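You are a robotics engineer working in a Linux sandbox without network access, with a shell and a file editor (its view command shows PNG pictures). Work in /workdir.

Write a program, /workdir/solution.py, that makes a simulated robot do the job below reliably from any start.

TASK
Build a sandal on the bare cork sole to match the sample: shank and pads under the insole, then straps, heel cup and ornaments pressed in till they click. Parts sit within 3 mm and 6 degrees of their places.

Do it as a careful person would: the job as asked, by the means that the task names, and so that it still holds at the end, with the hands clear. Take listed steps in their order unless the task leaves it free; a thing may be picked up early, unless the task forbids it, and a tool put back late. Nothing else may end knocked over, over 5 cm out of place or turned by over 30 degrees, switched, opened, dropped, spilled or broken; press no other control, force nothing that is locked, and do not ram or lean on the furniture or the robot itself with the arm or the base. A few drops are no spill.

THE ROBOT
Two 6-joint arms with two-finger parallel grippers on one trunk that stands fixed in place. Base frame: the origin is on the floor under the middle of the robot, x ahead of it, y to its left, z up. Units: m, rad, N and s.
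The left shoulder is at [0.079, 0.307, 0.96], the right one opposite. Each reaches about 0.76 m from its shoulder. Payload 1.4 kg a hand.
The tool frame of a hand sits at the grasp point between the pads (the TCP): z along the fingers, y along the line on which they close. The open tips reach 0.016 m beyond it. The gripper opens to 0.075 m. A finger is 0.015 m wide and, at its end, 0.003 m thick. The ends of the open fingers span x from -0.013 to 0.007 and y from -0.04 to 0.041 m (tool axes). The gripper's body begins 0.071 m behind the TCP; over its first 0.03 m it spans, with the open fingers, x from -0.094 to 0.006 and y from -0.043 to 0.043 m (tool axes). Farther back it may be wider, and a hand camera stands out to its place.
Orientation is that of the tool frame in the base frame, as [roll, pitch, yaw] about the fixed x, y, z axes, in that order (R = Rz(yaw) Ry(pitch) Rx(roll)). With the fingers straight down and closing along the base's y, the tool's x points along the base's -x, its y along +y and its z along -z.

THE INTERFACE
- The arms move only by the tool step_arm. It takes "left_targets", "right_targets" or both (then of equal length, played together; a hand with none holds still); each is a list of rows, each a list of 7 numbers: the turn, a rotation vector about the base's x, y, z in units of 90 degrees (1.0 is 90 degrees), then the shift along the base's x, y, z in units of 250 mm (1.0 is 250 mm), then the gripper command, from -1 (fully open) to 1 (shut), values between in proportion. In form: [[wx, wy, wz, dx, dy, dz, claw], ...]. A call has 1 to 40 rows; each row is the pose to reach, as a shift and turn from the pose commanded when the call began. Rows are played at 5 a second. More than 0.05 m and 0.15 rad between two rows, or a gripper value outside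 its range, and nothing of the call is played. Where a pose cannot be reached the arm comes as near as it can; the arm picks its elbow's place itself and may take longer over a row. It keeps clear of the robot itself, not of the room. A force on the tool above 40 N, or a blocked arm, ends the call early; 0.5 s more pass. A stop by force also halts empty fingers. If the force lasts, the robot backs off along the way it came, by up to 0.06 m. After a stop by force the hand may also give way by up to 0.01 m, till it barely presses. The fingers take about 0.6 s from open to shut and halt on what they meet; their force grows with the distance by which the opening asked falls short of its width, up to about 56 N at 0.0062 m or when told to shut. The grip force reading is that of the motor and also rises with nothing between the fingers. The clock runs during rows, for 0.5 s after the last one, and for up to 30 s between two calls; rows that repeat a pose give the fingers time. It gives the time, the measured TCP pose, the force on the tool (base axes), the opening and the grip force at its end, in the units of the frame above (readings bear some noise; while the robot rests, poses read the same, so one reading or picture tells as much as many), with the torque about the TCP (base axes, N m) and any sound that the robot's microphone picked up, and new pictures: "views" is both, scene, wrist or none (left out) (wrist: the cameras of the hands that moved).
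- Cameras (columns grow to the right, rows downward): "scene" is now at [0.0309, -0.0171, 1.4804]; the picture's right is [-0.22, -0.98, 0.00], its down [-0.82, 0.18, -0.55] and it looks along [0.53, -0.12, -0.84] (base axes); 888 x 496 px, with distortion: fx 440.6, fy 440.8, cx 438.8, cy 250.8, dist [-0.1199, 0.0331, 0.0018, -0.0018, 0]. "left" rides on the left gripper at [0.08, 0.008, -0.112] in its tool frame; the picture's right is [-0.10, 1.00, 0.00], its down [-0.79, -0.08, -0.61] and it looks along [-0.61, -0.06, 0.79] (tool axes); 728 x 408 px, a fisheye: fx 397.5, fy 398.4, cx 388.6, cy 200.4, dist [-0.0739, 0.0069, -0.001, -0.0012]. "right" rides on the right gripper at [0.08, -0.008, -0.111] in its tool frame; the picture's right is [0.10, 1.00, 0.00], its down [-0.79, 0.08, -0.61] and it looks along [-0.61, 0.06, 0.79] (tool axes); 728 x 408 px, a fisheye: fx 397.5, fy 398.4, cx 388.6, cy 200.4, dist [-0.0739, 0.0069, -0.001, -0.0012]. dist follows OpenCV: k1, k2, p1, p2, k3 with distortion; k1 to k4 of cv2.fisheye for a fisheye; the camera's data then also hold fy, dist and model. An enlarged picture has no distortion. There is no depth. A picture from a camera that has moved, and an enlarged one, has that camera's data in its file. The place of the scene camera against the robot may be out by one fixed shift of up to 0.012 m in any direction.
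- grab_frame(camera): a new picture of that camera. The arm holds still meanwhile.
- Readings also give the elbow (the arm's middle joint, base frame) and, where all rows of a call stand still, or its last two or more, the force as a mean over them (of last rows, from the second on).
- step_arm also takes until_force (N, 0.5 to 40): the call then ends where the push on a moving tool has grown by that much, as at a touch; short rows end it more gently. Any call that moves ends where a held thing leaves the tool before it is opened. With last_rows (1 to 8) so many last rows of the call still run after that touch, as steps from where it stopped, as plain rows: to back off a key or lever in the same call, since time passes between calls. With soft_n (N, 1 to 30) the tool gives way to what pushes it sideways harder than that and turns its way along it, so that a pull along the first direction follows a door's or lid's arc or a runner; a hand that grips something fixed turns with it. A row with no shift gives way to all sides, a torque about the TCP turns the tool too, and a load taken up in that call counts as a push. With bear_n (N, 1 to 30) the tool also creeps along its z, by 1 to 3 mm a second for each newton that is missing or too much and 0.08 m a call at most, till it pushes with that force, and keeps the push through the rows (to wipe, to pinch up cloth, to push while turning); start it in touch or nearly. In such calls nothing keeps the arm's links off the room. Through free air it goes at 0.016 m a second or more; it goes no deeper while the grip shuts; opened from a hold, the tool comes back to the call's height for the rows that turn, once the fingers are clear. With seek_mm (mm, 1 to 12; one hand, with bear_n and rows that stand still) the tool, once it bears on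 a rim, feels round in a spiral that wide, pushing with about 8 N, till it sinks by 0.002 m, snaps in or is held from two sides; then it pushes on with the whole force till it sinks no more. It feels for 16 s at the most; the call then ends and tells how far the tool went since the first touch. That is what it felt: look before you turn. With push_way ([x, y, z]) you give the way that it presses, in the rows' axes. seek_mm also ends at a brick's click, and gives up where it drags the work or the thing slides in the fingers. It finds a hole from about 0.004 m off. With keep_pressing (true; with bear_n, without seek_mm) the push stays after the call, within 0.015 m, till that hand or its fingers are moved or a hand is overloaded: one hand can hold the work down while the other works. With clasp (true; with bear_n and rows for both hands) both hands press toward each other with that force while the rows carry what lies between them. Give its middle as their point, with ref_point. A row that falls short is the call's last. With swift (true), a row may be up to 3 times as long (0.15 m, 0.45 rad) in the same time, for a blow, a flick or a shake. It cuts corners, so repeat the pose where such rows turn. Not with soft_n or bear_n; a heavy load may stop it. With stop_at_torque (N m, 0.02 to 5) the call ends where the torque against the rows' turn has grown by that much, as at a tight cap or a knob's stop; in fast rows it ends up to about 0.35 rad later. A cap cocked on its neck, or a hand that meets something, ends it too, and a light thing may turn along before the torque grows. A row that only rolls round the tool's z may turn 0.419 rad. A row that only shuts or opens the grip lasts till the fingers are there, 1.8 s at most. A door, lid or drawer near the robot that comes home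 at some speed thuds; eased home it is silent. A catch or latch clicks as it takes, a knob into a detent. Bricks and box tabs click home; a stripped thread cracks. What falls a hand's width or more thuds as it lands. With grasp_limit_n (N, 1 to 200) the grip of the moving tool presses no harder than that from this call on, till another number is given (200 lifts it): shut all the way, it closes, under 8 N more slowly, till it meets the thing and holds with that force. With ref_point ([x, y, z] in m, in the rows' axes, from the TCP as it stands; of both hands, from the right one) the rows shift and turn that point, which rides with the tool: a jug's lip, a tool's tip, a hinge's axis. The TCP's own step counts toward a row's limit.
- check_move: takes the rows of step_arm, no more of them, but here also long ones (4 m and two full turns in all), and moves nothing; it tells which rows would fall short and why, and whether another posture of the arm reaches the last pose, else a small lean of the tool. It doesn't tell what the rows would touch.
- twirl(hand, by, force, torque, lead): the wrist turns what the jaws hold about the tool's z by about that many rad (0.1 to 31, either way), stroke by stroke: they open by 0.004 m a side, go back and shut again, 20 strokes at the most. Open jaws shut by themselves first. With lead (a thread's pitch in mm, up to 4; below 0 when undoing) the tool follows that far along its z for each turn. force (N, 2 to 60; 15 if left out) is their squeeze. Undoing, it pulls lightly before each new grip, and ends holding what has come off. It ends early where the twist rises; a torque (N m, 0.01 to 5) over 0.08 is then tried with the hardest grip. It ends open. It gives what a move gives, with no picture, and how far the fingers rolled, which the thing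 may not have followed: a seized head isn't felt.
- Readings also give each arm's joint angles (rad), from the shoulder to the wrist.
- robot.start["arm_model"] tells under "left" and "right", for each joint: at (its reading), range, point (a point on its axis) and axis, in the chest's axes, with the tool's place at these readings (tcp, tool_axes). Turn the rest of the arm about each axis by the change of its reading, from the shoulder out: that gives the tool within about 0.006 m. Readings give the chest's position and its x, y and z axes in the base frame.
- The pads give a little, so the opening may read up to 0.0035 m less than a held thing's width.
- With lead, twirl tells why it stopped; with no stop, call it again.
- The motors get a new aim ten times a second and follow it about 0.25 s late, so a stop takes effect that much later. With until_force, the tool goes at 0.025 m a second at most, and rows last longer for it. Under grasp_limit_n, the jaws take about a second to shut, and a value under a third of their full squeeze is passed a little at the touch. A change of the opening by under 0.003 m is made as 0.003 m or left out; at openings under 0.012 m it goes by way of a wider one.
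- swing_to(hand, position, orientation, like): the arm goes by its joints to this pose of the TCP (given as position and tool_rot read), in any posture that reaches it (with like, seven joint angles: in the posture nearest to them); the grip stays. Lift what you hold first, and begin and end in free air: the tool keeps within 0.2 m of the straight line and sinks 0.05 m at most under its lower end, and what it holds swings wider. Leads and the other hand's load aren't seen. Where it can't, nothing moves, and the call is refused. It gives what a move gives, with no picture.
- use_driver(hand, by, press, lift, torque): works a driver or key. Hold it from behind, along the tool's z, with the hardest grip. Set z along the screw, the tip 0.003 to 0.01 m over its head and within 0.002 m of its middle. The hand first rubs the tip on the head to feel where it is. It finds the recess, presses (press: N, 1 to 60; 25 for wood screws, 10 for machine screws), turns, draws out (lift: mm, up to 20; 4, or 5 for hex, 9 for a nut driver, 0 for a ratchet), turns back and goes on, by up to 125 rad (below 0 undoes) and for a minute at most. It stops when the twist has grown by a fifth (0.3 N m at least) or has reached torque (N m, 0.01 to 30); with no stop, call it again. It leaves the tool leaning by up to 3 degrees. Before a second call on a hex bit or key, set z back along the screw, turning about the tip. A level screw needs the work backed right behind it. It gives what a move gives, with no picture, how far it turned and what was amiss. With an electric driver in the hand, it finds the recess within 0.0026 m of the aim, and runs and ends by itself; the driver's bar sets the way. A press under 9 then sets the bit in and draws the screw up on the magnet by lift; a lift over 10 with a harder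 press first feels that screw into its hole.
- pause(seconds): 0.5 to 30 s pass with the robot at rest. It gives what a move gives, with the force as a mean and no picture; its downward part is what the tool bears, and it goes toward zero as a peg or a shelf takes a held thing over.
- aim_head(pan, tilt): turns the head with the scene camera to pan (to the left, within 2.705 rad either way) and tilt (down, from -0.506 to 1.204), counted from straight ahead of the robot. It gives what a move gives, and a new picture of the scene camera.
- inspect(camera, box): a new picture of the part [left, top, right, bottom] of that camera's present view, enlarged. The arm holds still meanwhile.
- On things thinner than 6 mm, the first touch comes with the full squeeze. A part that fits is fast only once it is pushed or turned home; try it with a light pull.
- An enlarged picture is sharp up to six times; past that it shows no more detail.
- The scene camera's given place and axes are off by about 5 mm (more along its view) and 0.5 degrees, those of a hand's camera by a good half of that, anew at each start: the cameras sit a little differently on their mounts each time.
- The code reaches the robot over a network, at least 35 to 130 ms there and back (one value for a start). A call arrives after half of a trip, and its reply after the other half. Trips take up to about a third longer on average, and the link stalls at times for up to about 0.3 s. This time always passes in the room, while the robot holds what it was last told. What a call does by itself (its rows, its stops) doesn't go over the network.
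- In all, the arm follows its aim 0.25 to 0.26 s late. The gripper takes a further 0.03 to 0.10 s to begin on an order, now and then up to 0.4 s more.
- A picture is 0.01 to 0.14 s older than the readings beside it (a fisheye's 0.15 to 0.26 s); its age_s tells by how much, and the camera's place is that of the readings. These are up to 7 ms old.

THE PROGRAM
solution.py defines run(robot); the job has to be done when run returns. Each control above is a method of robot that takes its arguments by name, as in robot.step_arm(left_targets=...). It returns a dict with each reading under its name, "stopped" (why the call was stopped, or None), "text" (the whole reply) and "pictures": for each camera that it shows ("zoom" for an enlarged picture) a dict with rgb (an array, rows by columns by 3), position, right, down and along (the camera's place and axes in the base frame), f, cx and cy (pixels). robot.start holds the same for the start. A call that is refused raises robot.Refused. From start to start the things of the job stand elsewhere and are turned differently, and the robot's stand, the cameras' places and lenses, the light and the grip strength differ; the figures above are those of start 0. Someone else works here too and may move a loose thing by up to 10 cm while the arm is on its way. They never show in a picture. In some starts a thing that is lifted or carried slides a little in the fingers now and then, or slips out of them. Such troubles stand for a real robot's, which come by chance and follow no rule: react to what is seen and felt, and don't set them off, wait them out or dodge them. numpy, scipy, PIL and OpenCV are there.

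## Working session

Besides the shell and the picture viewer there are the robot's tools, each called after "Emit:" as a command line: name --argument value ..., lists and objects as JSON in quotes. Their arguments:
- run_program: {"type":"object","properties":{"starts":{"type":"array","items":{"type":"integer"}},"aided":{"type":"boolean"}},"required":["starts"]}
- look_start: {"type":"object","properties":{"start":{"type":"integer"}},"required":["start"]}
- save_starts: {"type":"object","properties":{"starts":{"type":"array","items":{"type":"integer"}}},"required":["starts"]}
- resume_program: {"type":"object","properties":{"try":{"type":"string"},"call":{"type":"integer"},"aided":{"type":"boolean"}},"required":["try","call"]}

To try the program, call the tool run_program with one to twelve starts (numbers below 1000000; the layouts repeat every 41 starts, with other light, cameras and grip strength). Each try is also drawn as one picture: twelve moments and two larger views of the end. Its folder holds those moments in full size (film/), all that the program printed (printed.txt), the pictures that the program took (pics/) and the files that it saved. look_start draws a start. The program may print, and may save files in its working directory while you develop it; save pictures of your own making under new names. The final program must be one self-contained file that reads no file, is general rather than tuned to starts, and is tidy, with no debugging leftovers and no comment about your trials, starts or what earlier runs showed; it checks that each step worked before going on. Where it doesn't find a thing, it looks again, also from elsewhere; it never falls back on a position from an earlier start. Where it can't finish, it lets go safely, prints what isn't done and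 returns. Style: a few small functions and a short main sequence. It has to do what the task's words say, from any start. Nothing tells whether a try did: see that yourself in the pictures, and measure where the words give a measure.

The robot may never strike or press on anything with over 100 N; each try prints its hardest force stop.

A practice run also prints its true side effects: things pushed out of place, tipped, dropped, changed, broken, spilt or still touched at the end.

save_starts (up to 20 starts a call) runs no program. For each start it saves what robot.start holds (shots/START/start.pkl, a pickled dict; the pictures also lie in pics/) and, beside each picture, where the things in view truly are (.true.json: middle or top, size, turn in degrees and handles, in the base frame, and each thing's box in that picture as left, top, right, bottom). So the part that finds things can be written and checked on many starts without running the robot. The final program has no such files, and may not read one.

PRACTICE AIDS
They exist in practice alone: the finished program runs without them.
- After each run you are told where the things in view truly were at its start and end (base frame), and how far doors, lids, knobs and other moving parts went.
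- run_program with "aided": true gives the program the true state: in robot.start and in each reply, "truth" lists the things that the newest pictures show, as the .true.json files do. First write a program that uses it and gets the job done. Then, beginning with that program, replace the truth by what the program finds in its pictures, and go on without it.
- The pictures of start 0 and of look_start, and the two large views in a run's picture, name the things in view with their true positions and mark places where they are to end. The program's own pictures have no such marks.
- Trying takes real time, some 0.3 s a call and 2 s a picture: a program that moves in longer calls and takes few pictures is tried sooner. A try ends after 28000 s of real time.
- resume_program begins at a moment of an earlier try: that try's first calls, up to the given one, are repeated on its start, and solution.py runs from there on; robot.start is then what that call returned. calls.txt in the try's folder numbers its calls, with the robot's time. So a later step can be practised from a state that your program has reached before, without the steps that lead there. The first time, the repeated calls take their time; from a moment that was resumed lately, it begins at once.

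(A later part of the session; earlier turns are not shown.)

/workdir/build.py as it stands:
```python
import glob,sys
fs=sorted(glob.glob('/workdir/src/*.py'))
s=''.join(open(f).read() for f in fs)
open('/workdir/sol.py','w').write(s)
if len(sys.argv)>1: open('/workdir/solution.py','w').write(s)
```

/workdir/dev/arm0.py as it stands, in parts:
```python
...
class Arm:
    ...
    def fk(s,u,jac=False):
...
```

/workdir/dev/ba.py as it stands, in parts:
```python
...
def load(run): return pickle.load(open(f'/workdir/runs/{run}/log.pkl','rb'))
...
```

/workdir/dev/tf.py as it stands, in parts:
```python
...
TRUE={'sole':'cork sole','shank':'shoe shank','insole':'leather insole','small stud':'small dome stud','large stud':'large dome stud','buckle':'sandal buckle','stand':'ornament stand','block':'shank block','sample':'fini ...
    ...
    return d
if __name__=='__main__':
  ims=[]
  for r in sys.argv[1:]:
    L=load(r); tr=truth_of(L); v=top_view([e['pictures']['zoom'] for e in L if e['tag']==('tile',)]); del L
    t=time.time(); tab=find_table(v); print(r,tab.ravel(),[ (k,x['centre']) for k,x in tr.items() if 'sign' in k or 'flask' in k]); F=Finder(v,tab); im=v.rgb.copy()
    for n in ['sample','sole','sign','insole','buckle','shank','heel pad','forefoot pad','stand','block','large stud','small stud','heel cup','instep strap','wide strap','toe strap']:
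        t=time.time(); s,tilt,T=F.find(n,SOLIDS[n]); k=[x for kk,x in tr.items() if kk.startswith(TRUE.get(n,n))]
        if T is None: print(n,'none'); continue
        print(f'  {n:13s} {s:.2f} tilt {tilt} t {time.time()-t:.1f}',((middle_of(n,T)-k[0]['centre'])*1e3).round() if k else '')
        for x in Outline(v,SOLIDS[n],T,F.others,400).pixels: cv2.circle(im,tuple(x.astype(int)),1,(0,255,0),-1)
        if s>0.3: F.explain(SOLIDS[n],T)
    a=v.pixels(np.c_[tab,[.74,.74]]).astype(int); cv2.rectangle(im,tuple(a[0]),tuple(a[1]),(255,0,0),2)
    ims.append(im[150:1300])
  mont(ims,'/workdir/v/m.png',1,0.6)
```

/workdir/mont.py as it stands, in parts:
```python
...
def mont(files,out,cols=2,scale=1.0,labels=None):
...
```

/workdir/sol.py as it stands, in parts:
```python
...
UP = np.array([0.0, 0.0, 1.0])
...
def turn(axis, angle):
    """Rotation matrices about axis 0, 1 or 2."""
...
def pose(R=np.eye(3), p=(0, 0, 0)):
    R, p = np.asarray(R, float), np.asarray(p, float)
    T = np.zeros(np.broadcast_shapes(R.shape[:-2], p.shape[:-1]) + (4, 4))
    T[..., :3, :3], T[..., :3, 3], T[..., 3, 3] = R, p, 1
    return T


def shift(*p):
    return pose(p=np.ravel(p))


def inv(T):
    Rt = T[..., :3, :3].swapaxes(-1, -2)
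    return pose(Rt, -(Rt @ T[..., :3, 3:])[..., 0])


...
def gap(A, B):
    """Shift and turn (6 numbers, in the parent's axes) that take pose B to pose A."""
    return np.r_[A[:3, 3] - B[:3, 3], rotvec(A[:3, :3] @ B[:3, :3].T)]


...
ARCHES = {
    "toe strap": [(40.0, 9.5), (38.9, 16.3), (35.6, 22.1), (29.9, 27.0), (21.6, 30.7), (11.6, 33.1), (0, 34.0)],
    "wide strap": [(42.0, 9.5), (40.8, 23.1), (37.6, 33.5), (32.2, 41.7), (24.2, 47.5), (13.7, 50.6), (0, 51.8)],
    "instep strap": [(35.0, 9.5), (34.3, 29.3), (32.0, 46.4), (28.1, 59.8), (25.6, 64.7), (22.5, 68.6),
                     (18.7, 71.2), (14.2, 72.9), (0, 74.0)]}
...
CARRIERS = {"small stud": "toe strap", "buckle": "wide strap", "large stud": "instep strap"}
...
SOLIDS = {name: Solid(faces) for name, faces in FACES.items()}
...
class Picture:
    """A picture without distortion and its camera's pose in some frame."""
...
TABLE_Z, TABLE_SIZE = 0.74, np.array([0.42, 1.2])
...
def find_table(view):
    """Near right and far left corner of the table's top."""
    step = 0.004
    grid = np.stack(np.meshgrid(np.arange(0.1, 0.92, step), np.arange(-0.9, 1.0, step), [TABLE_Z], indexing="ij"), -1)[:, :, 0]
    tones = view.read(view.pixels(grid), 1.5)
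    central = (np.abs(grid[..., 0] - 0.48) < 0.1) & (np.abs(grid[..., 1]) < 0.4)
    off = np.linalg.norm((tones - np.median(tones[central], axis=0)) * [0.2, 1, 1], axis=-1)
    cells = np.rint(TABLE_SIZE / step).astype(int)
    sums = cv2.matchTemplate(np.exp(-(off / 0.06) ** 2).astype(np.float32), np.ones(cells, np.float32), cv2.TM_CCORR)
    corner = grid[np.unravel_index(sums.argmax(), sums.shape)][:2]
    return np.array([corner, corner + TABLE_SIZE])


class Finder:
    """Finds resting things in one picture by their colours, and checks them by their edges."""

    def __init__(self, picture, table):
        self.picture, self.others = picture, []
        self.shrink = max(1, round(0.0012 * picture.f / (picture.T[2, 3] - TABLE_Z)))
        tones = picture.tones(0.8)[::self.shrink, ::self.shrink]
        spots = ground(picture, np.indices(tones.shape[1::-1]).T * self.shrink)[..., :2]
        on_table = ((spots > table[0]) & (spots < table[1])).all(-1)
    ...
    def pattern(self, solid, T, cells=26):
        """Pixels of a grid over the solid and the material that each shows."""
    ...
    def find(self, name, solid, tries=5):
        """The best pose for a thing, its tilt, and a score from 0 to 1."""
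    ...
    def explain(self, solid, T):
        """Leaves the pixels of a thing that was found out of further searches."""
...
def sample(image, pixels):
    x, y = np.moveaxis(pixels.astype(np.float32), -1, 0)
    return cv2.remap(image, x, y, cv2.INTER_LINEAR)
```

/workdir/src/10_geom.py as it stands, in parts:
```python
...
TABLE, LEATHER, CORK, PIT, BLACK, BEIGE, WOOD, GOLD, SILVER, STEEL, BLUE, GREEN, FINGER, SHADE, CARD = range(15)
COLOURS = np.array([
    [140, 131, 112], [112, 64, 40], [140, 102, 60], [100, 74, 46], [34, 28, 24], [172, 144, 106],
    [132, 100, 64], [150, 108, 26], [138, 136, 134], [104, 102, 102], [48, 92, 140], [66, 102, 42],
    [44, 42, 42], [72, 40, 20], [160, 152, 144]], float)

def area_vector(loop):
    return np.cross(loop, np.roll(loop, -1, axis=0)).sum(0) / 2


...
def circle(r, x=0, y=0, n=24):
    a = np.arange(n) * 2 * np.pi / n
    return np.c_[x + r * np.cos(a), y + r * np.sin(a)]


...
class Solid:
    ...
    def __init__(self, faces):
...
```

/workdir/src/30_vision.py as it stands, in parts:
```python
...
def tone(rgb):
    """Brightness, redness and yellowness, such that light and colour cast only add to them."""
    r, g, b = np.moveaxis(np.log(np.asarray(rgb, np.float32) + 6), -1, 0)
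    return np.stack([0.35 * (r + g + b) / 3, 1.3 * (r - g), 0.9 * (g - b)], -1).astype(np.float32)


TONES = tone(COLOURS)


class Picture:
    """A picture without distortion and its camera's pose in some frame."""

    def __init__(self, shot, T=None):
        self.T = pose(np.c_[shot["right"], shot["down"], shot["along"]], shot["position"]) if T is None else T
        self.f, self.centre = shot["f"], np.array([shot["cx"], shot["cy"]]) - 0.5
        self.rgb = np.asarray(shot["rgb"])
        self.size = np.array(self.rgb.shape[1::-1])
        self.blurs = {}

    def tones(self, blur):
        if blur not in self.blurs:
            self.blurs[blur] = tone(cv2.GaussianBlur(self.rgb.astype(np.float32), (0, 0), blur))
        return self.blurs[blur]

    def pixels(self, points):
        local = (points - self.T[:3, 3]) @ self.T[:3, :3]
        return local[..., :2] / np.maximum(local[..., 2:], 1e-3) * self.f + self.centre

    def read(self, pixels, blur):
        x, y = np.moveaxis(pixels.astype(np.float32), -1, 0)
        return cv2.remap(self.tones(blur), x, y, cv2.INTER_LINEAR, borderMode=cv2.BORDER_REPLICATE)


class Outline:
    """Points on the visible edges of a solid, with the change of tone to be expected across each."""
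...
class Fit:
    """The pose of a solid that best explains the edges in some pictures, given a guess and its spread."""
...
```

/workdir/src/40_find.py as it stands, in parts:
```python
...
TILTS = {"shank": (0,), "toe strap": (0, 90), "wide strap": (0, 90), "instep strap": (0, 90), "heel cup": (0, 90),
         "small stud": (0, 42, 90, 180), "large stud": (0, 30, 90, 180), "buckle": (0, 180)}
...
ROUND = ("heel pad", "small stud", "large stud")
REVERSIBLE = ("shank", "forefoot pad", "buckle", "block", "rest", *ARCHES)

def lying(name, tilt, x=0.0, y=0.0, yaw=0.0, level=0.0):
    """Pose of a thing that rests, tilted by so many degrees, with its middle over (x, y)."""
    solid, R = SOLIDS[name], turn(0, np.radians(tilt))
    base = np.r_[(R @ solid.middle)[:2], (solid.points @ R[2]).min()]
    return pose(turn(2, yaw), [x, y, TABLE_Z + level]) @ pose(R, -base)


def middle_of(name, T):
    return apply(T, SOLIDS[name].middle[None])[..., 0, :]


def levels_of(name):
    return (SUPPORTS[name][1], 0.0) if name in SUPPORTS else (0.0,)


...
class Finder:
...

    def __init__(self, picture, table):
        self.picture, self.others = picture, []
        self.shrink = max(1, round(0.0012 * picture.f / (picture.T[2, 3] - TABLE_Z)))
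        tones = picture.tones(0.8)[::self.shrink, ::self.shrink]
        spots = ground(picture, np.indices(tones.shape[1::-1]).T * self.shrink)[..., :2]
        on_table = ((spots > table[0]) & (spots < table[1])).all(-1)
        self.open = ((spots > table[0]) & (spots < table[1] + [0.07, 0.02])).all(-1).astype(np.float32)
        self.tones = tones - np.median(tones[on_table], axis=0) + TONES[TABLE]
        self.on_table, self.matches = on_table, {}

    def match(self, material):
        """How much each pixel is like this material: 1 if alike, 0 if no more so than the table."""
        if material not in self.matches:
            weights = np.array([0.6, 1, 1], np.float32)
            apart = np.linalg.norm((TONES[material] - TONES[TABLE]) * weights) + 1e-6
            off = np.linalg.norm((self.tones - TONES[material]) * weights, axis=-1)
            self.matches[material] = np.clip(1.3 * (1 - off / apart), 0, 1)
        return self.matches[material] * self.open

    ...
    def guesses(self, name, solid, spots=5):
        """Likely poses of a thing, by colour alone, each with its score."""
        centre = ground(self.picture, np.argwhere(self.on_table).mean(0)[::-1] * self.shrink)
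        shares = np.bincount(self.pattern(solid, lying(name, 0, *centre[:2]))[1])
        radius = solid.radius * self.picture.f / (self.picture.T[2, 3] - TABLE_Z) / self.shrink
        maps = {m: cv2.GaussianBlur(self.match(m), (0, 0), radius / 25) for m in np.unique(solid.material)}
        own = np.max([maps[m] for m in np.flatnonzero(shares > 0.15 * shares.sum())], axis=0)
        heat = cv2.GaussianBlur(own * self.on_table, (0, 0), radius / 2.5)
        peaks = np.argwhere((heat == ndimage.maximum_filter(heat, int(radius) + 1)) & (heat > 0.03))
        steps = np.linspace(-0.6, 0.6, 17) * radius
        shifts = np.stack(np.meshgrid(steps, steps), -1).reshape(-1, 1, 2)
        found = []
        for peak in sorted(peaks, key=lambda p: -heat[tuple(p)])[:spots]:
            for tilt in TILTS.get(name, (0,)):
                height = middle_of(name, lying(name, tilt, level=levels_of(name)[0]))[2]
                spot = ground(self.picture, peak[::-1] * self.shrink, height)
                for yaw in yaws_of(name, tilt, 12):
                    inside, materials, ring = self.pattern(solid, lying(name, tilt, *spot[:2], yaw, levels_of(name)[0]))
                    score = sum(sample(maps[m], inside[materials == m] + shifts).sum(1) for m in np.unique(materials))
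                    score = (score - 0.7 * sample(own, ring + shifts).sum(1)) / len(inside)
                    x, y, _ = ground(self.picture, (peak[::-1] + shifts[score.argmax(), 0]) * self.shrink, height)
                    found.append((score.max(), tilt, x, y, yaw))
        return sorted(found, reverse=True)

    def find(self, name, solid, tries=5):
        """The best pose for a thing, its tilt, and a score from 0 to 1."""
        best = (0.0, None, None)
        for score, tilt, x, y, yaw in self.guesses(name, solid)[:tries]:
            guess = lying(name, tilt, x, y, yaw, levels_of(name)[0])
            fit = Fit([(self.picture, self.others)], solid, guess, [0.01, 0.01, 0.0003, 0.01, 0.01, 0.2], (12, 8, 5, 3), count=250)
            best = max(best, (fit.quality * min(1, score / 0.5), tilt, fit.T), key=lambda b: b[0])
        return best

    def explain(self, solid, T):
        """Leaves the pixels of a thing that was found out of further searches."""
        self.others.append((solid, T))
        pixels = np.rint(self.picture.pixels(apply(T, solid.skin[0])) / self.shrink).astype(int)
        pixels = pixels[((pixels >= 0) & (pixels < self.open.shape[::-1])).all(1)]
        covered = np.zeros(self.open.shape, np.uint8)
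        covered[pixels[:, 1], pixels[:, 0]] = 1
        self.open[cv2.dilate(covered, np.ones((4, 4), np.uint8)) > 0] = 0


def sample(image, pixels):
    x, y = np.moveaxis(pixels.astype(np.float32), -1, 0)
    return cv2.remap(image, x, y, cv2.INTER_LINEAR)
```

View /workdir/v/m.png

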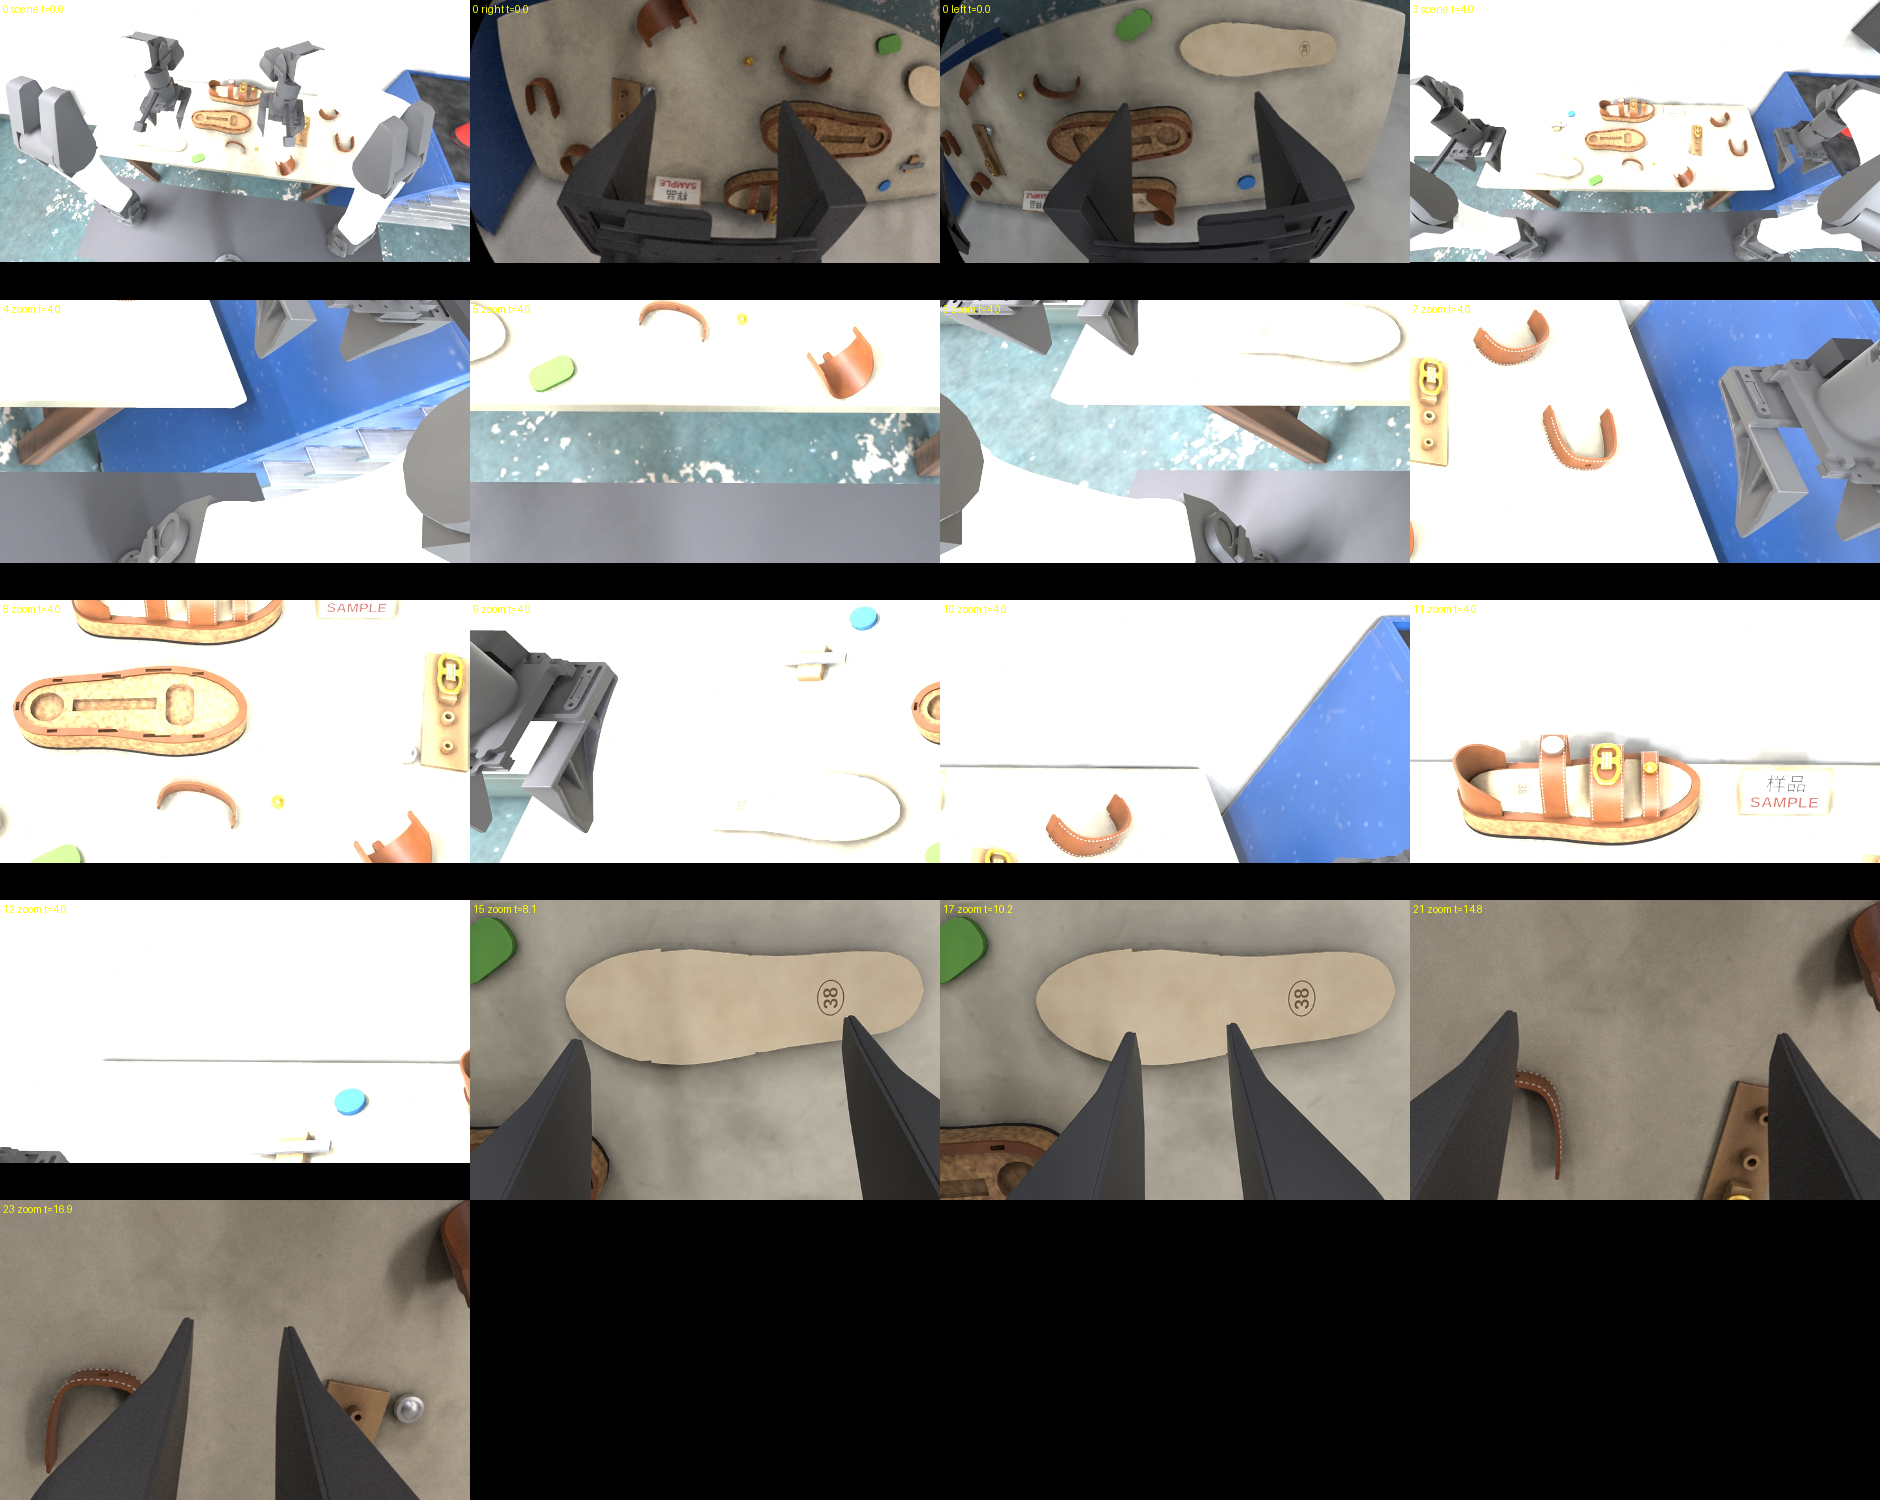

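```bash
cd /workdir
cd dev; python3 - <<'EOF'
from tf import *
acc={}
for s in (0,1,2,3,4,5,8,9):
    d,T,tr=pickle.load(open(f'/workdir/v/top_{s}.pkl','rb')); v=Picture(d,T); tab=find_table(v); F=Finder(v,tab)
    for n in ['sole','sample','stand','shank','heel pad','forefoot pad','heel cup','insole']:
        sc,_,T=F.find(n,SOLIDS[n],2)
        if sc<0.4: print(s,n,sc); continue
        px,m,_=F.pattern(SOLIDS[n],T,80); t=sample(F.tones,px[None])[0]-TONES[TABLE]; F.explain(SOLIDS[n],T)
        for k in np.unique(m): acc.setdefault((int(k),n),[]).append(np.r_[np.median(t[m==k],0),t[m==k].std(0)])
for k in sorted(acc): print(k,np.mean(acc[k],0).round(2),np.std(acc[k],0)[:3].round(2),'model',(TONES[k[0]]-TONES[0]).round(2))
EOF
```

```text
(1, 'heel cup') [-0.29  0.53  0.22  0.05  0.08  0.07] [0.02 0.02 0.02] model [-0.21  0.6   0.24]
(1, 'sample') [-0.27  0.51  0.21  0.11  0.1   0.09] [0.01 0.01 0.01] model [-0.21  0.6   0.24]
(1, 'sole') [-0.23  0.5   0.18  0.04  0.05  0.04] [0.01 0.01 0.01] model [-0.21  0.6   0.24]
(2, 'sample') [-0.21  0.28  0.21  0.07  0.04  0.03] [0.04 0.01 0.02] model [-0.1   0.31  0.31]
(2, 'sole') [-0.11  0.29  0.21  0.06  0.03  0.02] [0.02 0.   0.01] model [-0.1   0.31  0.31]
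(3, 'sole') [-0.19  0.29  0.2   0.07  0.02  0.03] [0.02 0.   0.01] model [-0.2   0.28  0.25]
(4, 'sample') [-0.55  0.08  0.    0.12  0.07  0.05] [0.06 0.02 0.01] model [-0.47  0.13 -0.02]
(4, 'sole') [-0.43  0.1   0.04  0.09  0.08  0.05] [0.02 0.04 0.03] model [-0.47  0.13 -0.02]
(5, 'insole') [0.04 0.07 0.08 0.04 0.01 0.01] [0.02 0.   0.01] model [0.03 0.14 0.13]
(5, 'sample') [-0.09  0.09  0.08  0.13  0.06  0.03] [0.02 0.   0.  ] model [0.03 0.14 0.13]
(6, 'stand') [-0.17  0.24  0.2   0.08  0.05  0.15] [0.02 0.   0.01] model [-0.1   0.26  0.24]
(7, 'sample') [-0.17  0.29  0.63  0.1   0.11  0.16] [0.01 0.01 0.01] model [-0.17  0.33  1.01]
(8, 'sample') [-0.01 -0.05 -0.09  0.12  0.14  0.06] [0.01 0.   0.01] model [ 0.02 -0.06 -0.12]
(9, 'sample') [-0.11  0.07  0.08  0.02  0.07  0.13] [0.01 0.01 0.02] model [-0.07 -0.06 -0.13]
(9, 'shank') [-0.08 -0.07 -0.14  0.06  0.04  0.04] [0.02 0.   0.  ] model [-0.07 -0.06 -0.13]
(10, 'heel pad') [-0.11 -0.84 -0.5   0.06  0.17  0.08] [0.03 0.01 0.01] model [-0.13 -0.86 -0.49]
(11, 'forefoot pad') [-0.14 -0.58  0.54  0.07  0.09  0.08] [0.02 0.01 0.01] model [-0.22 -0.61  0.6 ]
(13, 'sample') [-0.2   0.26  0.15  0.17  0.11  0.03] [0.14 0.13 0.06] model [-0.38  0.6   0.38]
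(13, 'sole') [-0.41  0.52  0.29  0.1   0.1   0.08] [0.02 0.02 0.02] model [-0.38  0.6   0.38]
```

```bash
cd /workdir; python3 - <<'EOF'
s=open('src/10_geom.py').read()
a=s.index("COLOURS = np.array("); b=s.index("\n\ndef area_vector")
s=s[:a]+'''TONES = np.array([
    (0, 0, 0), (-0.26, 0.52, 0.21), (-0.12, 0.29, 0.21), (-0.2, 0.29, 0.2), (-0.47, 0.1, 0.02), (0.04, 0.08, 0.08),
    (-0.15, 0.24, 0.2), (-0.16, 0.28, 0.65), (-0.02, -0.05, -0.1), (-0.08, -0.07, -0.14), (-0.11, -0.84, -0.5),
    (-0.14, -0.58, 0.54), (-0.36, -0.04, -0.13), (-0.41, 0.52, 0.29), (0.11, -0.035, -0.07)], np.float32)
'''+s[b:]
open('src/10_geom.py','w').write(s)
s=open('src/30_vision.py').read()
s=s.replace("TONES = tone(COLOURS)\n\n\n","")
s=s.replace('''        x, y = np.moveaxis(pixels.astype(np.float32), -1, 0)
        return cv2.remap(self.tones(blur), x, y, cv2.INTER_LINEAR, borderMode=cv2.BORDER_REPLICATE)
''','''        return sample(self.tones(blur), pixels)
''').replace('''class Picture:''','''def sample(image, pixels):
    x, y = np.moveaxis(pixels.astype(np.float32), -1, 0)
    return cv2.remap(image, x, y, cv2.INTER_LINEAR, borderMode=cv2.BORDER_REPLICATE)


class Picture:''')
open('src/30_vision.py','w').write(s)
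s=open('src/40_find.py').read()
s=s[:s.index("\n\ndef sample(")]
s=s.replace('''np.median(tones[on_table], axis=0) + TONES[TABLE]''','''np.median(tones[on_table], axis=0)''')
s=s.replace('''            weights = np.array([0.6, 1, 1], np.float32)
            apart = np.linalg.norm((TONES[material] - TONES[TABLE]) * weights) + 1e-6
''','''            weights = np.array([0.6 if material in (BLACK, CARD) else 0.25, 1, 1], np.float32)
            apart = np.linalg.norm(TONES[material] * weights)
''')
s=s.replace('''            for tilt in TILTS.get(name, (0,)):
                height''','''            for tilt in (0,) if name in CARRIERS else TILTS.get(name, (0,)):
                height''')
a=s.index("    def find(self"); b=s.index("    def explain(")
s=s[:a]+'''    def check(self, solid, guess):
        return Fit([(self.picture, self.others)], solid, guess, self.spread, (12, 8, 5, 3), count=250)

    def find(self, name, solid, last):
        """A score from 0 to 1 and the best pose for a thing, which may still be where it was last."""
        if last is not None and (fit := self.check(solid, last)).quality > 0.65:
            return fit.quality, fit.T
        best = (0.0, None)
        for score, tilt, x, y, yaw in self.guesses(name, solid)[:5]:
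            fit = self.check(solid, lying(name, tilt, x, y, yaw, levels_of(name)[0]))
            best = max(best, (fit.quality * min(1, score / 0.5), fit.T), key=lambda b: b[0])
        return best

    def search(self, solids, last):
        """Poses of those things that the picture shows, the large and the plainest first."""
        poses = {}
        for group in SEARCH_ORDER:
            found = {name: self.find(name, solids[name], last.get(name)) for name in group if name in solids}
            while found and max(score for score, _ in found.values()) > 0.35:
                name = max(found, key=lambda n: found[n][0])
                poses[name] = found.pop(name)[1]
                self.explain(solids[name], poses[name])
                for other, (_, T) in found.items():
                    if T is not None and np.linalg.norm(middle_of(other, T) - middle_of(name, poses[name])) < 0.05:
                        found[other] = self.find(other, solids[other], None)
        return poses

'''+s[b:]
s=s.replace('''    def __init__(self, picture, table):
        self.picture, self.others = picture, []
''','''    def __init__(self, picture, table, lean=0.01):
        self.picture, self.others, self.spread = picture, [], [0.01, 0.01, lean / 5, lean, lean, 0.2]
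''')
s=s.replace('''REVERSIBLE =''','''SEARCH_ORDER = (("sole",), ("sample",), ("insole", "buckle", "shank", "heel pad", "forefoot pad"), ("stand",), ("sign",),
                ("heel cup", *ARCHES), ("large stud", "small stud"))
REVERSIBLE =''')
open('src/40_find.py','w').write(s)
EOF
python3 build.py; cd dev; python3 - <<'EOF'
s=open('tf.py').read()
s=s[:s.index("if __name__")]+'''if __name__=='__main__':
  ims=[]
  for r in sys.argv[1:]:
    d,T,tr=pickle.load(open(f'/workdir/v/top_{r}.pkl','rb')); v=Picture(d,T)
    t=time.time(); tab=find_table(v); F=Finder(v,tab); im=v.rgb.copy(); sc={}
    f0=F.find
    def find(n,*a):
        x=f0(n,*a); sc[n]=x[0]; return x
    F.find=find
    P=F.search(SOLIDS,{}); out=[]; off=middle_of('sole',P['sole'])-tr['cork sole']['centre'] if 'sole' in P else 0
    for n in sum(SEARCH_ORDER,()):
        k=[x for kk,x in tr.items() if kk.startswith(TRUE.get(n,n)) or (n=='sign' and 'sign' in kk)]
        e=np.linalg.norm((middle_of(n,P[n])-k[0]['centre']-off)[:2])*1e3 if k and n in P else -1
        out.append(f"{n[:8]} {sc[n]:.2f}/{e:.0f}{'' if n in P and e<8 else ' !!'}")
        if n in P:
            for x in Outline(v,SOLIDS[n],P[n],(),400).pixels: cv2.circle(im,tuple(x.astype(int)),1,(0,255,0),-1)
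    print(r,tab.ravel(),round(time.time()-t),'s',' | '.join(out))
    a=v.pixels(np.c_[tab,[.74,.74]]).astype(int); cv2.rectangle(im,tuple(a[0]),tuple(a[1]),(255,0,0),2)
    ims.append(im[100:1300])
  mont(ims,'/workdir/v/m.png',2,0.33)
'''
open('tf.py','w').write(s)
EOF
python3 tf.py 0 1 2 3 4 5 6 7 8 9
```

```text
0 [ 0.376 -0.732  0.796  0.468] 16 s sole 0.95/0 | sample 0.80/-1 | insole 0.98/3 | buckle 0.72/1 | shank 0.80/4 | heel pad 0.72/8 | forefoot 0.98/7 | stand 0.95/6 | sign 0.68/-1 | heel cup 0.91/1 | toe stra 0.96/2 | wide str 0.93/0 | instep s 0.92/4 | large st 0.57/1 | small st 0.78/1
1 [ 0.268 -0.628  0.688  0.572] 14 s sole 0.97/0 | sample 0.88/-1 | insole 0.99/3 | buckle 0.68/3 | shank 0.97/2 | heel pad 0.67/2 | forefoot 1.00/2 | stand 0.93/5 | sign 0.68/0 | heel cup 0.95/2 | toe stra 0.95/1 | wide str 0.93/2 | instep s 0.85/3 | large st 0.57/3 | small st 0.73/2
2 [ 0.26  -0.596  0.68   0.604] 17 s sole 0.98/0 | sample 0.80/1 | insole 0.99/3 | buckle 0.65/5 | shank 0.80/3 | heel pad 0.65/4 | forefoot 0.99/5 | stand 0.90/4 | sign 0.68/1 | heel cup 0.92/6 | toe stra 0.93/2 | wide str 0.97/2 | instep s 0.98/4 | large st 0.59/4 | small st 0.68/7
3 [ 0.264 -0.46   0.684  0.74 ] 14 s sole 0.95/0 | sample 0.85/0 | insole 0.97/3 | buckle 0.72/3 | shank 0.81/3 | heel pad 0.63/1 | forefoot 0.70/3 | stand 0.97/3 | sign 0.54/4 | heel cup 0.96/2 | toe stra 0.96/0 | wide str 0.93/1 | instep s 0.93/4 | large st 0.67/3 | small st 0.70/7
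4 [ 0.28  -0.484  0.7    0.716] 15 s sole 0.98/0 | sample 0.74/4 | insole 0.98/6 | buckle 0.76/6 | shank 0.60/10 !! | heel pad 0.57/10 !! | forefoot 0.67/6 | stand 0.92/1 | sign 0.71/-1 | heel cup 0.93/4 | toe stra 0.95/4 | wide str 0.93/3 | instep s 0.96/1 | large st 0.59/5 | small st 0.69/4
5 [ 0.276 -0.692  0.696  0.508] 17 s sole 0.98/0 | sample 0.83/1 | insole 0.98/2 | buckle 0.65/3 | shank 0.89/1 | heel pad 0.65/0 | forefoot 0.73/2 | stand 0.91/4 | sign 0.66/2 | heel cup 0.95/2 | toe stra 0.88/1 | wide str 0.97/3 | instep s 0.98/2 | large st 0.59/3 | small st 0.70/3
6 [ 0.276 -0.332  0.696  0.868] 15 s sole 0.96/0 | sample 0.80/-1 | insole 0.67/7 | buckle 0.66/3 | shank 0.62/6 | heel pad 0.63/5 | forefoot 0.72/4 | stand 0.97/2 | sign 0.67/-1 | heel cup 0.85/2 | toe stra 0.91/0 | wide str 0.87/0 | instep s 0.98/3 | large st 0.59/2 | small st 0.67/1
7 [ 0.5  -0.52  0.92  0.68] 16 s sole 0.15/-1 !! | sample 0.50/20 !! | insole 0.02/-1 !! | buckle 0.28/-1 !! | shank 0.00/-1 !! | heel pad 0.54/21 !! | forefoot 0.07/-1 !! | stand 0.05/-1 !! | sign 0.00/-1 !! | heel cup 0.08/-1 !! | toe stra 0.26/-1 !! | wide str 0.71/25 !! | instep s 0.09/-1 !! | large st 0.01/-1 !! | small st 0.36/255 !!
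8 [ 0.184 -0.688  0.604  0.512] 14 s sole 0.96/0 | sample 0.83/-1 | insole 0.99/2 | buckle 0.67/5 | shank 0.83/5 | heel pad 0.94/1 | forefoot 0.99/6 | stand 0.90/3 | sign 0.65/2 | heel cup 0.81/2 | toe stra 0.95/1 | wide str 0.89/2 | instep s 0.95/2 | large st 0.57/3 | small st 0.90/4
9 [ 0.316 -0.584  0.736  0.616] 15 s sole 0.96/0 | sample 0.90/1 | insole 0.96/4 | buckle 0.63/3 | shank 0.88/3 | heel pad 0.64/3 | forefoot 0.78/2 | stand 0.96/3 | sign 0.70/2 | heel cup 0.93/2 | toe stra 0.99/1 | wide str 0.97/1 | instep s 0.97/2 | large st 0.60/1 | small st 0.72/2
```

```bash
cd /workdir; python3 - <<'EOF'
s=open('src/40_find.py').read()
a=s.index("    cells = np.rint(TABLE_SIZE"); b=s.index("class Finder")
s=s[:a]+'''    deep, wide = np.rint(TABLE_SIZE / step).astype(int)
    weights = np.repeat([-4, 0, 1, 4], [8, 3, deep - 8, 8])[:, None] * np.ones(wide)
    sums = cv2.matchTemplate(np.exp(-(off / 0.06) ** 2).astype(np.float32), weights.astype(np.float32), cv2.TM_CCORR)
    corner = grid[np.unravel_index(sums.argmax(), sums.shape)][:2] + [11 * step, 0]
    return np.array([corner, corner + TABLE_SIZE])


'''+s[b:]
open('src/40_find.py','w').write(s)
EOF
cat > src/50_arm.py <<'EOF'


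# ---------------------------------------------------------------- the arms

UPPER_ARM, FOREARM, FOREARM_BEND, WRIST = 0.264, np.hypot(0.245, 0.06), np.arctan2(0.06, 0.245), 0.074
WRIST_TO_TCP = np.array([0.044, 0, 0.1663])
JOINT_LIMITS = np.array([[-1.7, -1.536, 0.035, -1.536, -1.536, -2.059], [1.7, 2.059, 3.054, 1.536, 1.536, 2.059]])
LAG = np.array([4, 12, 7, 9, 8, 6]) * 1e-3
STIFFNESS = np.array([80, 80, 80, 10, 10, 10.0])
TUCKED = np.array([0, -0.55, 2.0, 1.5, 0, 0])
OPEN = 75


class Arm:
    """Joints: base yaw, shoulder, elbow, wrist pitch, wrist yaw and roll."""

    def __init__(self, side):
        self.side, self.outward = side, 1 if side == "left" else -1
        self.base = np.array([0.06, 0.3 * self.outward, 0.96])

    def chain(self, joints):
        """The tool's pose, and a point on each joint's axis, and those axes."""
        yaw, shoulder, elbow, pitch, swing, roll = np.moveaxis(joints, -1, 0)
        heading, slope = turn(2, yaw), shoulder + elbow - np.pi / 2
        rises = np.stack([0 * yaw, np.pi / 2 - shoulder, FOREARM_BEND - slope, -slope - pitch], -1)[..., None]
        links = (np.cos(rises) * heading[..., None, :, 0] + np.sin(rises) * UP) * [[0.02], [UPPER_ARM], [FOREARM], [WRIST]]
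        points = self.base + np.concatenate([0 * links[..., :1, :], links, 0 * links[..., :1, :]], -2).cumsum(-2)
        pitched = heading @ turn(1, slope + pitch)
        R = pitched @ turn(2, swing) @ turn(0, roll) @ turn(1, np.pi / 2)
        axes = np.stack([heading[..., 2], *[heading[..., 1]] * 3, pitched[..., 2], R[..., 2]], -2)
        return pose(R, points[..., 5, :] + R @ WRIST_TO_TCP), points, axes

    def forward(self, joints):
        return self.chain(joints)[0]

    def jacobian(self, joints, point):
        _, points, axes = self.chain(joints)
        return np.c_[np.cross(axes, point - points), axes].T

    def inverse(self, T):
        """Joints for a pose of the tool, and by how much they keep within their limits."""
        R = T[..., :3, :3]
        x, y, z = np.moveaxis(T[..., :3, 3] - R @ WRIST_TO_TCP - self.base, -1, 0)
        yaw = np.arctan2(y, x)
        M = turn(2, -yaw) @ R @ turn(1, -np.pi / 2)
        down = np.arctan2(-M[..., 2, 0], M[..., 0, 0])
        r, z = np.hypot(x, y) - 0.02 - WRIST * np.cos(down), z + WRIST * np.sin(down)
        d = np.hypot(r, z)
        shoulder = np.arctan2(r, z) - np.arccos(np.clip((UPPER_ARM ** 2 + d ** 2 - FOREARM ** 2) / (2 * UPPER_ARM * d), -1, 1))
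        slope = FOREARM_BEND - np.arctan2(z - UPPER_ARM * np.cos(shoulder), r - UPPER_ARM * np.sin(shoulder))
        joints = np.stack([yaw, shoulder, slope - shoulder + np.pi / 2, down - slope,
                           np.arcsin(np.clip(M[..., 1, 0], -1, 1)), np.arctan2(-M[..., 1, 2], M[..., 1, 1])], -1)
        room = np.minimum(joints - JOINT_LIMITS[0], JOINT_LIMITS[1] - joints).min(-1)
        return joints, np.minimum(room, 8 * (UPPER_ARM + FOREARM - d))


class Rig:
    """The robot's controls, with the latest readings kept."""

    def __init__(self, robot):
        self.robot, self.readings = robot, dict(robot.start)

    def __call__(self, control, **arguments):
        reply = getattr(self.robot, control)(**arguments)
        self.readings.update(reply)
        return reply


class Hand(Arm):
    """Moves one arm. Its joints truly stand at their readings plus offsets, which its camera finds."""

    def __init__(self, rig, side):
        super().__init__(side)
        self.rig, self.offsets, self.opening = rig, np.zeros(6), OPEN
        self.aim = self.joints
        self.mount = inv(self.read_pose) @ Picture(rig.readings["pictures"][side]).T

    def reading(self, name):
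        return self.rig.readings[f"{self.side}_{name}"]

    @property
    def read_pose(self):
        return pose(Rotation.from_euler("xyz", self.reading("tool_rot")).as_matrix(), self.reading("position"))

    @property
    def joints(self):
        return self.inverse(self.read_pose)[0] + self.offsets

    @property
    def tool(self):
        return self.forward(self.joints)

    def synchronise(self):
        """Makes the commanded pose a known one."""
        T = self.read_pose
        self.rig("swing_to", hand=self.side, position=T[:3, 3].tolist(), orientation=list(self.reading("tool_rot")))
        self.aim = self.inverse(T)[0]

    def play(self, path, **options):
        """Commands these joint positions, one a row; tells whether the call ran to its end."""
        for first in range(0, len(path), 20):
            aims = np.clip(np.array(path[first:first + 20]) - self.offsets, *JOINT_LIMITS)
            start, claw = self.forward(self.aim), 1 - 2 * self.opening / OPEN
            steps = [gap(T, start) for T in self.forward(aims)]
            rows = [np.r_[d[3:] / (np.pi / 2), d[:3] / 0.25, claw].tolist() for d in steps]
            if self.rig("step_arm", **{f"{self.side}_targets": rows}, **options)["stopped"]:
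                self.aim = self.joints - self.offsets
                return False
            self.aim = aims[-1]
        return True

    def rows_to(self, corners, pace):
        """Joint positions along straight lines from the present aim through these, at most pace metres apart."""
        path = [self.aim + self.offsets]
        for corner in corners:
            line = np.linspace(path[-1], corner, 21)
            steps = np.array([gap(a, b) for a, b in itertools.pairwise(self.forward(line))])
            size = np.maximum(np.linalg.norm(steps[:, :3], axis=1), np.linalg.norm(steps[:, 3:], axis=1) * 0.32).max()
            path += list(np.linspace(path[-1], corner, int(20 * size / pace) + 2)[1:])
        return path[1:]

    def go(self, *corners, pace=0.04):
        """Moves through these joint positions, aiming past the last by as much as the joints trail."""
        way = corners[-1] - (corners[-2] if len(corners) > 1 else self.joints)
        return self.play(self.rows_to([*corners[:-1], corners[-1] + LAG * np.clip(way / 0.003, -1, 1)], pace))
EOF
python3 build.py
cat > dev/logrig.py <<'EOF'
import sys,time,pickle; sys.path[:0]=['/workdir','/workdir/dev']
import numpy as np
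np.set_printoptions(precision=2,suppress=True,linewidth=200)
class Logged:
    """wraps robot; keeps every call"""
    def __init__(s,robot):
        s._r=robot; s.start=robot.start; s.Refused=robot.Refused; s.log=[dict(robot.start,n=0,call='start',args={})]; s.notes=[]
    def __getattr__(s,name):
        def f(**k):
            t=time.time(); r=getattr(s._r,name)(**k)
            e={kk:v for kk,v in r.items() if kk!='arm_model'}; e.update(call=name,args=k,n=len(s.log),wall=time.time()-t); s.log.append(e); return r
        return f
    def save(s): pickle.dump(s.log,open('log.pkl','wb'))
EOF
cat > solution.py <<'EOF'
import sys; sys.path[:0]=['/workdir','/workdir/dev']
from sol import *
from logrig import *
DOWN=np.diag([-1.,1,-1])
def run(robot):
    R=Logged(robot)
    try:
        rig=Rig(R); H=[Hand(rig,s) for s in('left','right')]
        for h in H:
            h.synchronise(); u=TUCKED.copy(); u[0]=h.joints[0]; v=TUCKED.copy(); v[0]=h.outward*1.1
            print(h.forward(u)[:3,3],h.go(u,v),(h.joints-v)*1e3)
        rig('aim_head',pan=0,tilt=1.0)
        h=H[1]; u=TUCKED.copy(); h.opening=0
        for T in (pose(DOWN,[0.40,-0.36,0.77]),pose(turn(1,-.5)@DOWN,[0.40,-0.34,0.77])):
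            h.go(h.inverse(shift(0,0,.1)@T)[0],h.inverse(T)[0]); print('arrive',gap(h.tool,T)*1e3)
            for k in range(12):
                h.go(h.inverse(shift(0,0,-.002*k)@T)[0]); print('down',k,gap(h.tool,T)*1e3,(h.aim-h.joints)*1e3,h.reading('ft_force'))
            T0=h.tool; u0=h.joints; J=h.jacobian(u0,T0[:3,3])
            for f in (3,6,10,15,20,25,30,20,10,0):
                ok=h.play(h.rows_to([u0+J[2]*-f/STIFFNESS],0.01)); print('push',f,ok,gap(h.tool,T0)*1e3,(h.aim-h.joints)*1e3,h.reading('ft_force'),h.reading('moment'),'cmd z',round(h.forward(h.aim)[2,3],3))
                if not ok: print(rig.readings['text'][-600:]); break
            h.go(h.inverse(shift(0,0,.03)@T)[0]); h.synchronise()
    finally: R.save()
EOF
cd dev; python3 - <<'EOF'
from tf import *
for r in range(10):
    d,T,tr=pickle.load(open(f'/workdir/v/top_{r}.pkl','rb')); print(r,find_table(Picture(d,T)).ravel(),tr.get('sample sign',{}).get('centre'))
import arm0
a=Arm('right'); b=arm0.Arm(None,'right'); u=np.array([.2,.5,1.5,.7,.3,-1]); print(np.abs(a.forward(u)-b.fk(u)).max(),a.inverse(a.forward(u)),np.abs(a.jacobian(u,a.forward(u)[:3,3])-b.fk(u,True)[1]).max()); print(a.chain(TUCKED)[:2])
EOF
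```

```text
0 [ 0.368 -0.732  0.788  0.468] None
1 [ 0.272 -0.628  0.692  0.572] [0.64, -0.255, 0.765]
2 [ 0.264 -0.596  0.684  0.604] [0.64, -0.205, 0.765]
3 [ 0.268 -0.46   0.688  0.74 ] [0.64, -0.055, 0.765]
4 [ 0.28  -0.484  0.7    0.716] None
5 [ 0.276 -0.692  0.696  0.508] [0.64, -0.305, 0.765]
6 [ 0.276 -0.332  0.696  0.868] None
7 [ 0.244 -0.52   0.664  0.68 ] [0.64, -0.155, 0.765]
8 [ 0.18  -0.688  0.6    0.512] [0.54, -0.305, 0.765]
9 [ 0.316 -0.584  0.736  0.616] [0.69, -0.205, 0.765]
5.551115123125783e-17 (array([ 0.2,  0.5,  1.5,  0.7,  0.3, -1. ]), np.float64(0.7921628158319143)) 2.220446049250313e-16
(array([[-0.9817,  0.    ,  0.1904,  0.1806],
       [ 0.    ,  1.    ,  0.    , -0.3   ],
       [-0.1904,  0.    , -0.9817,  1.0299],
       [ 0.    ,  0.    ,  0.    ,  1.    ]]), array([[ 0.06  , -0.3   ,  0.96  ],
       [ 0.08  , -0.3   ,  0.96  ],
       [-0.058 , -0.3   ,  1.1851],
       [ 0.178 , -0.3   ,  1.2742],
       [ 0.1921, -0.3   ,  1.2015],
       [ 0.1921, -0.3   ,  1.2015]]))
```

Emit:
run_program --starts '[1]' --aided true

```text
start 1: the program ran to its end; ended at 57 s after 55 calls; force stops 0; side effects: none; picture: runs/012_start1/film.png
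truly, at the start (base frame, m): cork sole middle [0.469, -0.041, 0.757], turned -180.0 degrees; shoe shank middle [0.551, 0.269, 0.755], turned 153.0 degrees; heel pad middle [0.648, 0.252, 0.744], turned 70.0 degrees; forefoot pad middle [0.463, 0.159, 0.744], turned -9.0 degrees; leather insole middle [0.344, 0.203, 0.756], turned 174.0 degrees; heel cup middle [0.467, -0.251, 0.763], turned 175.0 degrees; toe strap middle [0.341, -0.083, 0.749], turned 13.0 degrees; wide strap middle [0.309, -0.253, 0.757], turned -78.0 degrees; instep strap middle [0.621, -0.466, 0.753], turned -133.0 degrees; small dome stud middle [0.367, -0.228, 0.747], turned -10.0 degrees; sandal buckle middle [0.601, -0.367, 0.762], turned 178.0 degrees; large dome stud middle [0.514, -0.439, 0.747], turned -109.0 degrees; insole rest middle [0.344, 0.204, 0.747], turned -96.0 degrees; vacuum flask middle [0.4, -0.82, 1.086], turned 0.0 degrees; ornament stand middle [0.564, -0.366, 0.749], turned -92.0 degrees; shank block middle [0.551, 0.269, 0.746], turned -117.0 degrees
truly, at the end (base frame, m): cork sole middle [0.469, -0.041, 0.757], turned -180.0 degrees; shoe shank middle [0.551, 0.269, 0.755], turned 153.0 degrees; heel pad middle [0.648, 0.252, 0.744], turned 70.0 degrees; forefoot pad middle [0.463, 0.159, 0.744], turned -9.0 degrees; leather insole middle [0.344, 0.203, 0.756], turned 174.0 degrees; heel cup middle [0.467, -0.251, 0.763], turned 175.0 degrees; toe strap middle [0.341, -0.083, 0.749], turned 13.0 degrees; wide strap middle [0.309, -0.253, 0.757], turned -78.0 degrees; instep strap middle [0.621, -0.466, 0.753], turned -133.0 degrees; small dome stud middle [0.367, -0.228, 0.747], turned -10.0 degrees; sandal buckle middle [0.601, -0.367, 0.762], turned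 178.0 degrees; large dome stud middle [0.514, -0.439, 0.747], turned -109.0 degrees; ornament stand middle [0.564, -0.366, 0.749], turned -92.0 degrees; sample sign middle [0.64, -0.255, 0.765], turned -90.0 degrees; finished sandal middle [0.614, 0.021, 0.795], turned 174.0 degrees
own 2 [ 0.7  -0.4  -3.5   3.14 -4.01 -1.86] [ 3.95 12.99  2.08 -6.12  4.36 -0.97] [-0.2, 0.0, 1.5]
down 3 [ 0.8  -0.4  -5.2  -3.15 -4.   -1.32] [ 3.04 14.22  2.   -6.33 -4.78 -2.39] [0.1, -0.5, 0.7]
down 4 [-0.1   0.   -8.2   3.16  3.    0.13] [  0.7   10.41   4.85 -13.86   4.79  -0.79] [-0.1, 0.2, -0.1]
down 5 [ -0.5   -0.5  -10.2   -4.91   1.    -3.09] [ 0.77 12.36  5.29 -7.9  -1.5  -1.1 ] [0.4, -0.1, 0.9]
down 6 [ -0.9   -1.2  -11.2   -1.4    3.    -1.35] [  1.41  16.05  -1.21 -16.19   8.71  -0.55] [-1.8, 0.7, 5.0]
down 7 [ -0.8   -0.1  -11.4   -1.4    3.    -1.35] [  3.51  22.97   3.76 -23.56   4.34   4.13] [-1.6, -1.2, 5.9]
down 8 [ -0.9   -0.8  -11.6   -1.4    1.    -1.17] [  1.38  30.38   3.9  -27.92   7.45  -0.07] [-3.3, -0.3, 10.4]
down 9 [ -0.9   -0.3  -11.8   -1.4    1.    -1.17] [  3.09  37.43   1.34 -35.34   4.18   3.  ] [-3.4, -0.4, 11.7]
down 10 [ -1.    -0.7  -12.1   -1.4    1.    -1.17] [  2.26  44.09   2.75 -42.56   5.62   1.29] [-5.4, 0.6, 14.2]
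down 11 [ -1.    -0.7  -12.1   -1.4    1.    -1.17] [  4.07  51.81   4.47 -51.03   3.89   3.7 ] [-5.3, 0.6, 16.2]
push 3 True [-0.2  -0.1   0.7  -1.76  4.    0.05] [-0.84 14.09 11.56 13.4   1.    0.4 ] [-0.3, -0.1, 4.3] [-0.05, 0.04, 0.0] cmd z 0.751
push 6 True [-0.5  -0.2   0.4  -1.76  6.    0.05] [-0.53 25.14 20.28 34.44 -0.29  0.82] [0.3, 0.7, 5.6] [0.01, 0.03, 0.0] cmd z 0.744
push 10 True [-1.2  -0.3  -0.3  -3.52  7.   -1.9 ] [-1.19 40.1  28.36 67.82  0.76 -0.57] [-1.0, -0.3, 11.5] [0.02, -0.05, 0.0] cmd z 0.736
push 15 True [-2.5  -1.   -1.2  -1.74 12.   -4.13] [  2.01  58.21  41.47 102.74  -2.94  -0.2 ] [-0.6, -0.3, 15.4] [0.03, -0.01, -0.03] cmd z 0.727
push 20 True [-4.5  -0.3  -2.3  -1.75 18.   -2.13] [  0.41  77.45  51.52 138.81  -4.72   0.55] [-0.4, 0.0, 18.9] [0.06, 0.0, 0.02] cmd z 0.72
push 25 True [-7.1  -0.5  -4.2  -1.74 28.   -2.12] [  1.5   93.57  63.3  172.28  -6.32   2.16] [1.2, 0.2, 22.3] [-0.02, -0.01, 0.02] cmd z 0.714
push 30 True [-9.3  -0.1  -7.   -1.74 38.   -2.11] [  0.42 105.35  76.04 209.21  -6.94   1.82] [2.6, -0.3, 24.0] [-0.01, -0.06, 0.04] cmd z 0.709
push 20 True [-5.6  -0.2  -3.1  -1.74 24.   -2.12] [  0.13  75.33  52.59 133.91  -3.88   0.66] [0.3, 0.1, 19.0] [0.0, 0.01, 0.02] cmd z 0.72
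push 10 True [-1.3  -0.3  -0.3  -1.76  7.   -1.14] [-0.07 40.24 28.2  67.56 -1.66  0.26] [-0.7, 0.9, 10.4] [-0.03, -0.05, -0.04] cmd z 0.736
push 0 True [ 0.3   0.    1.3  -1.76  2.   -2.14] [-1.53  3.7   3.79 -9.1   3.51 -2.29] [-1.6, 0.0, 3.5] [-0.02, 0.0, 0.0] cmd z 0.758
```

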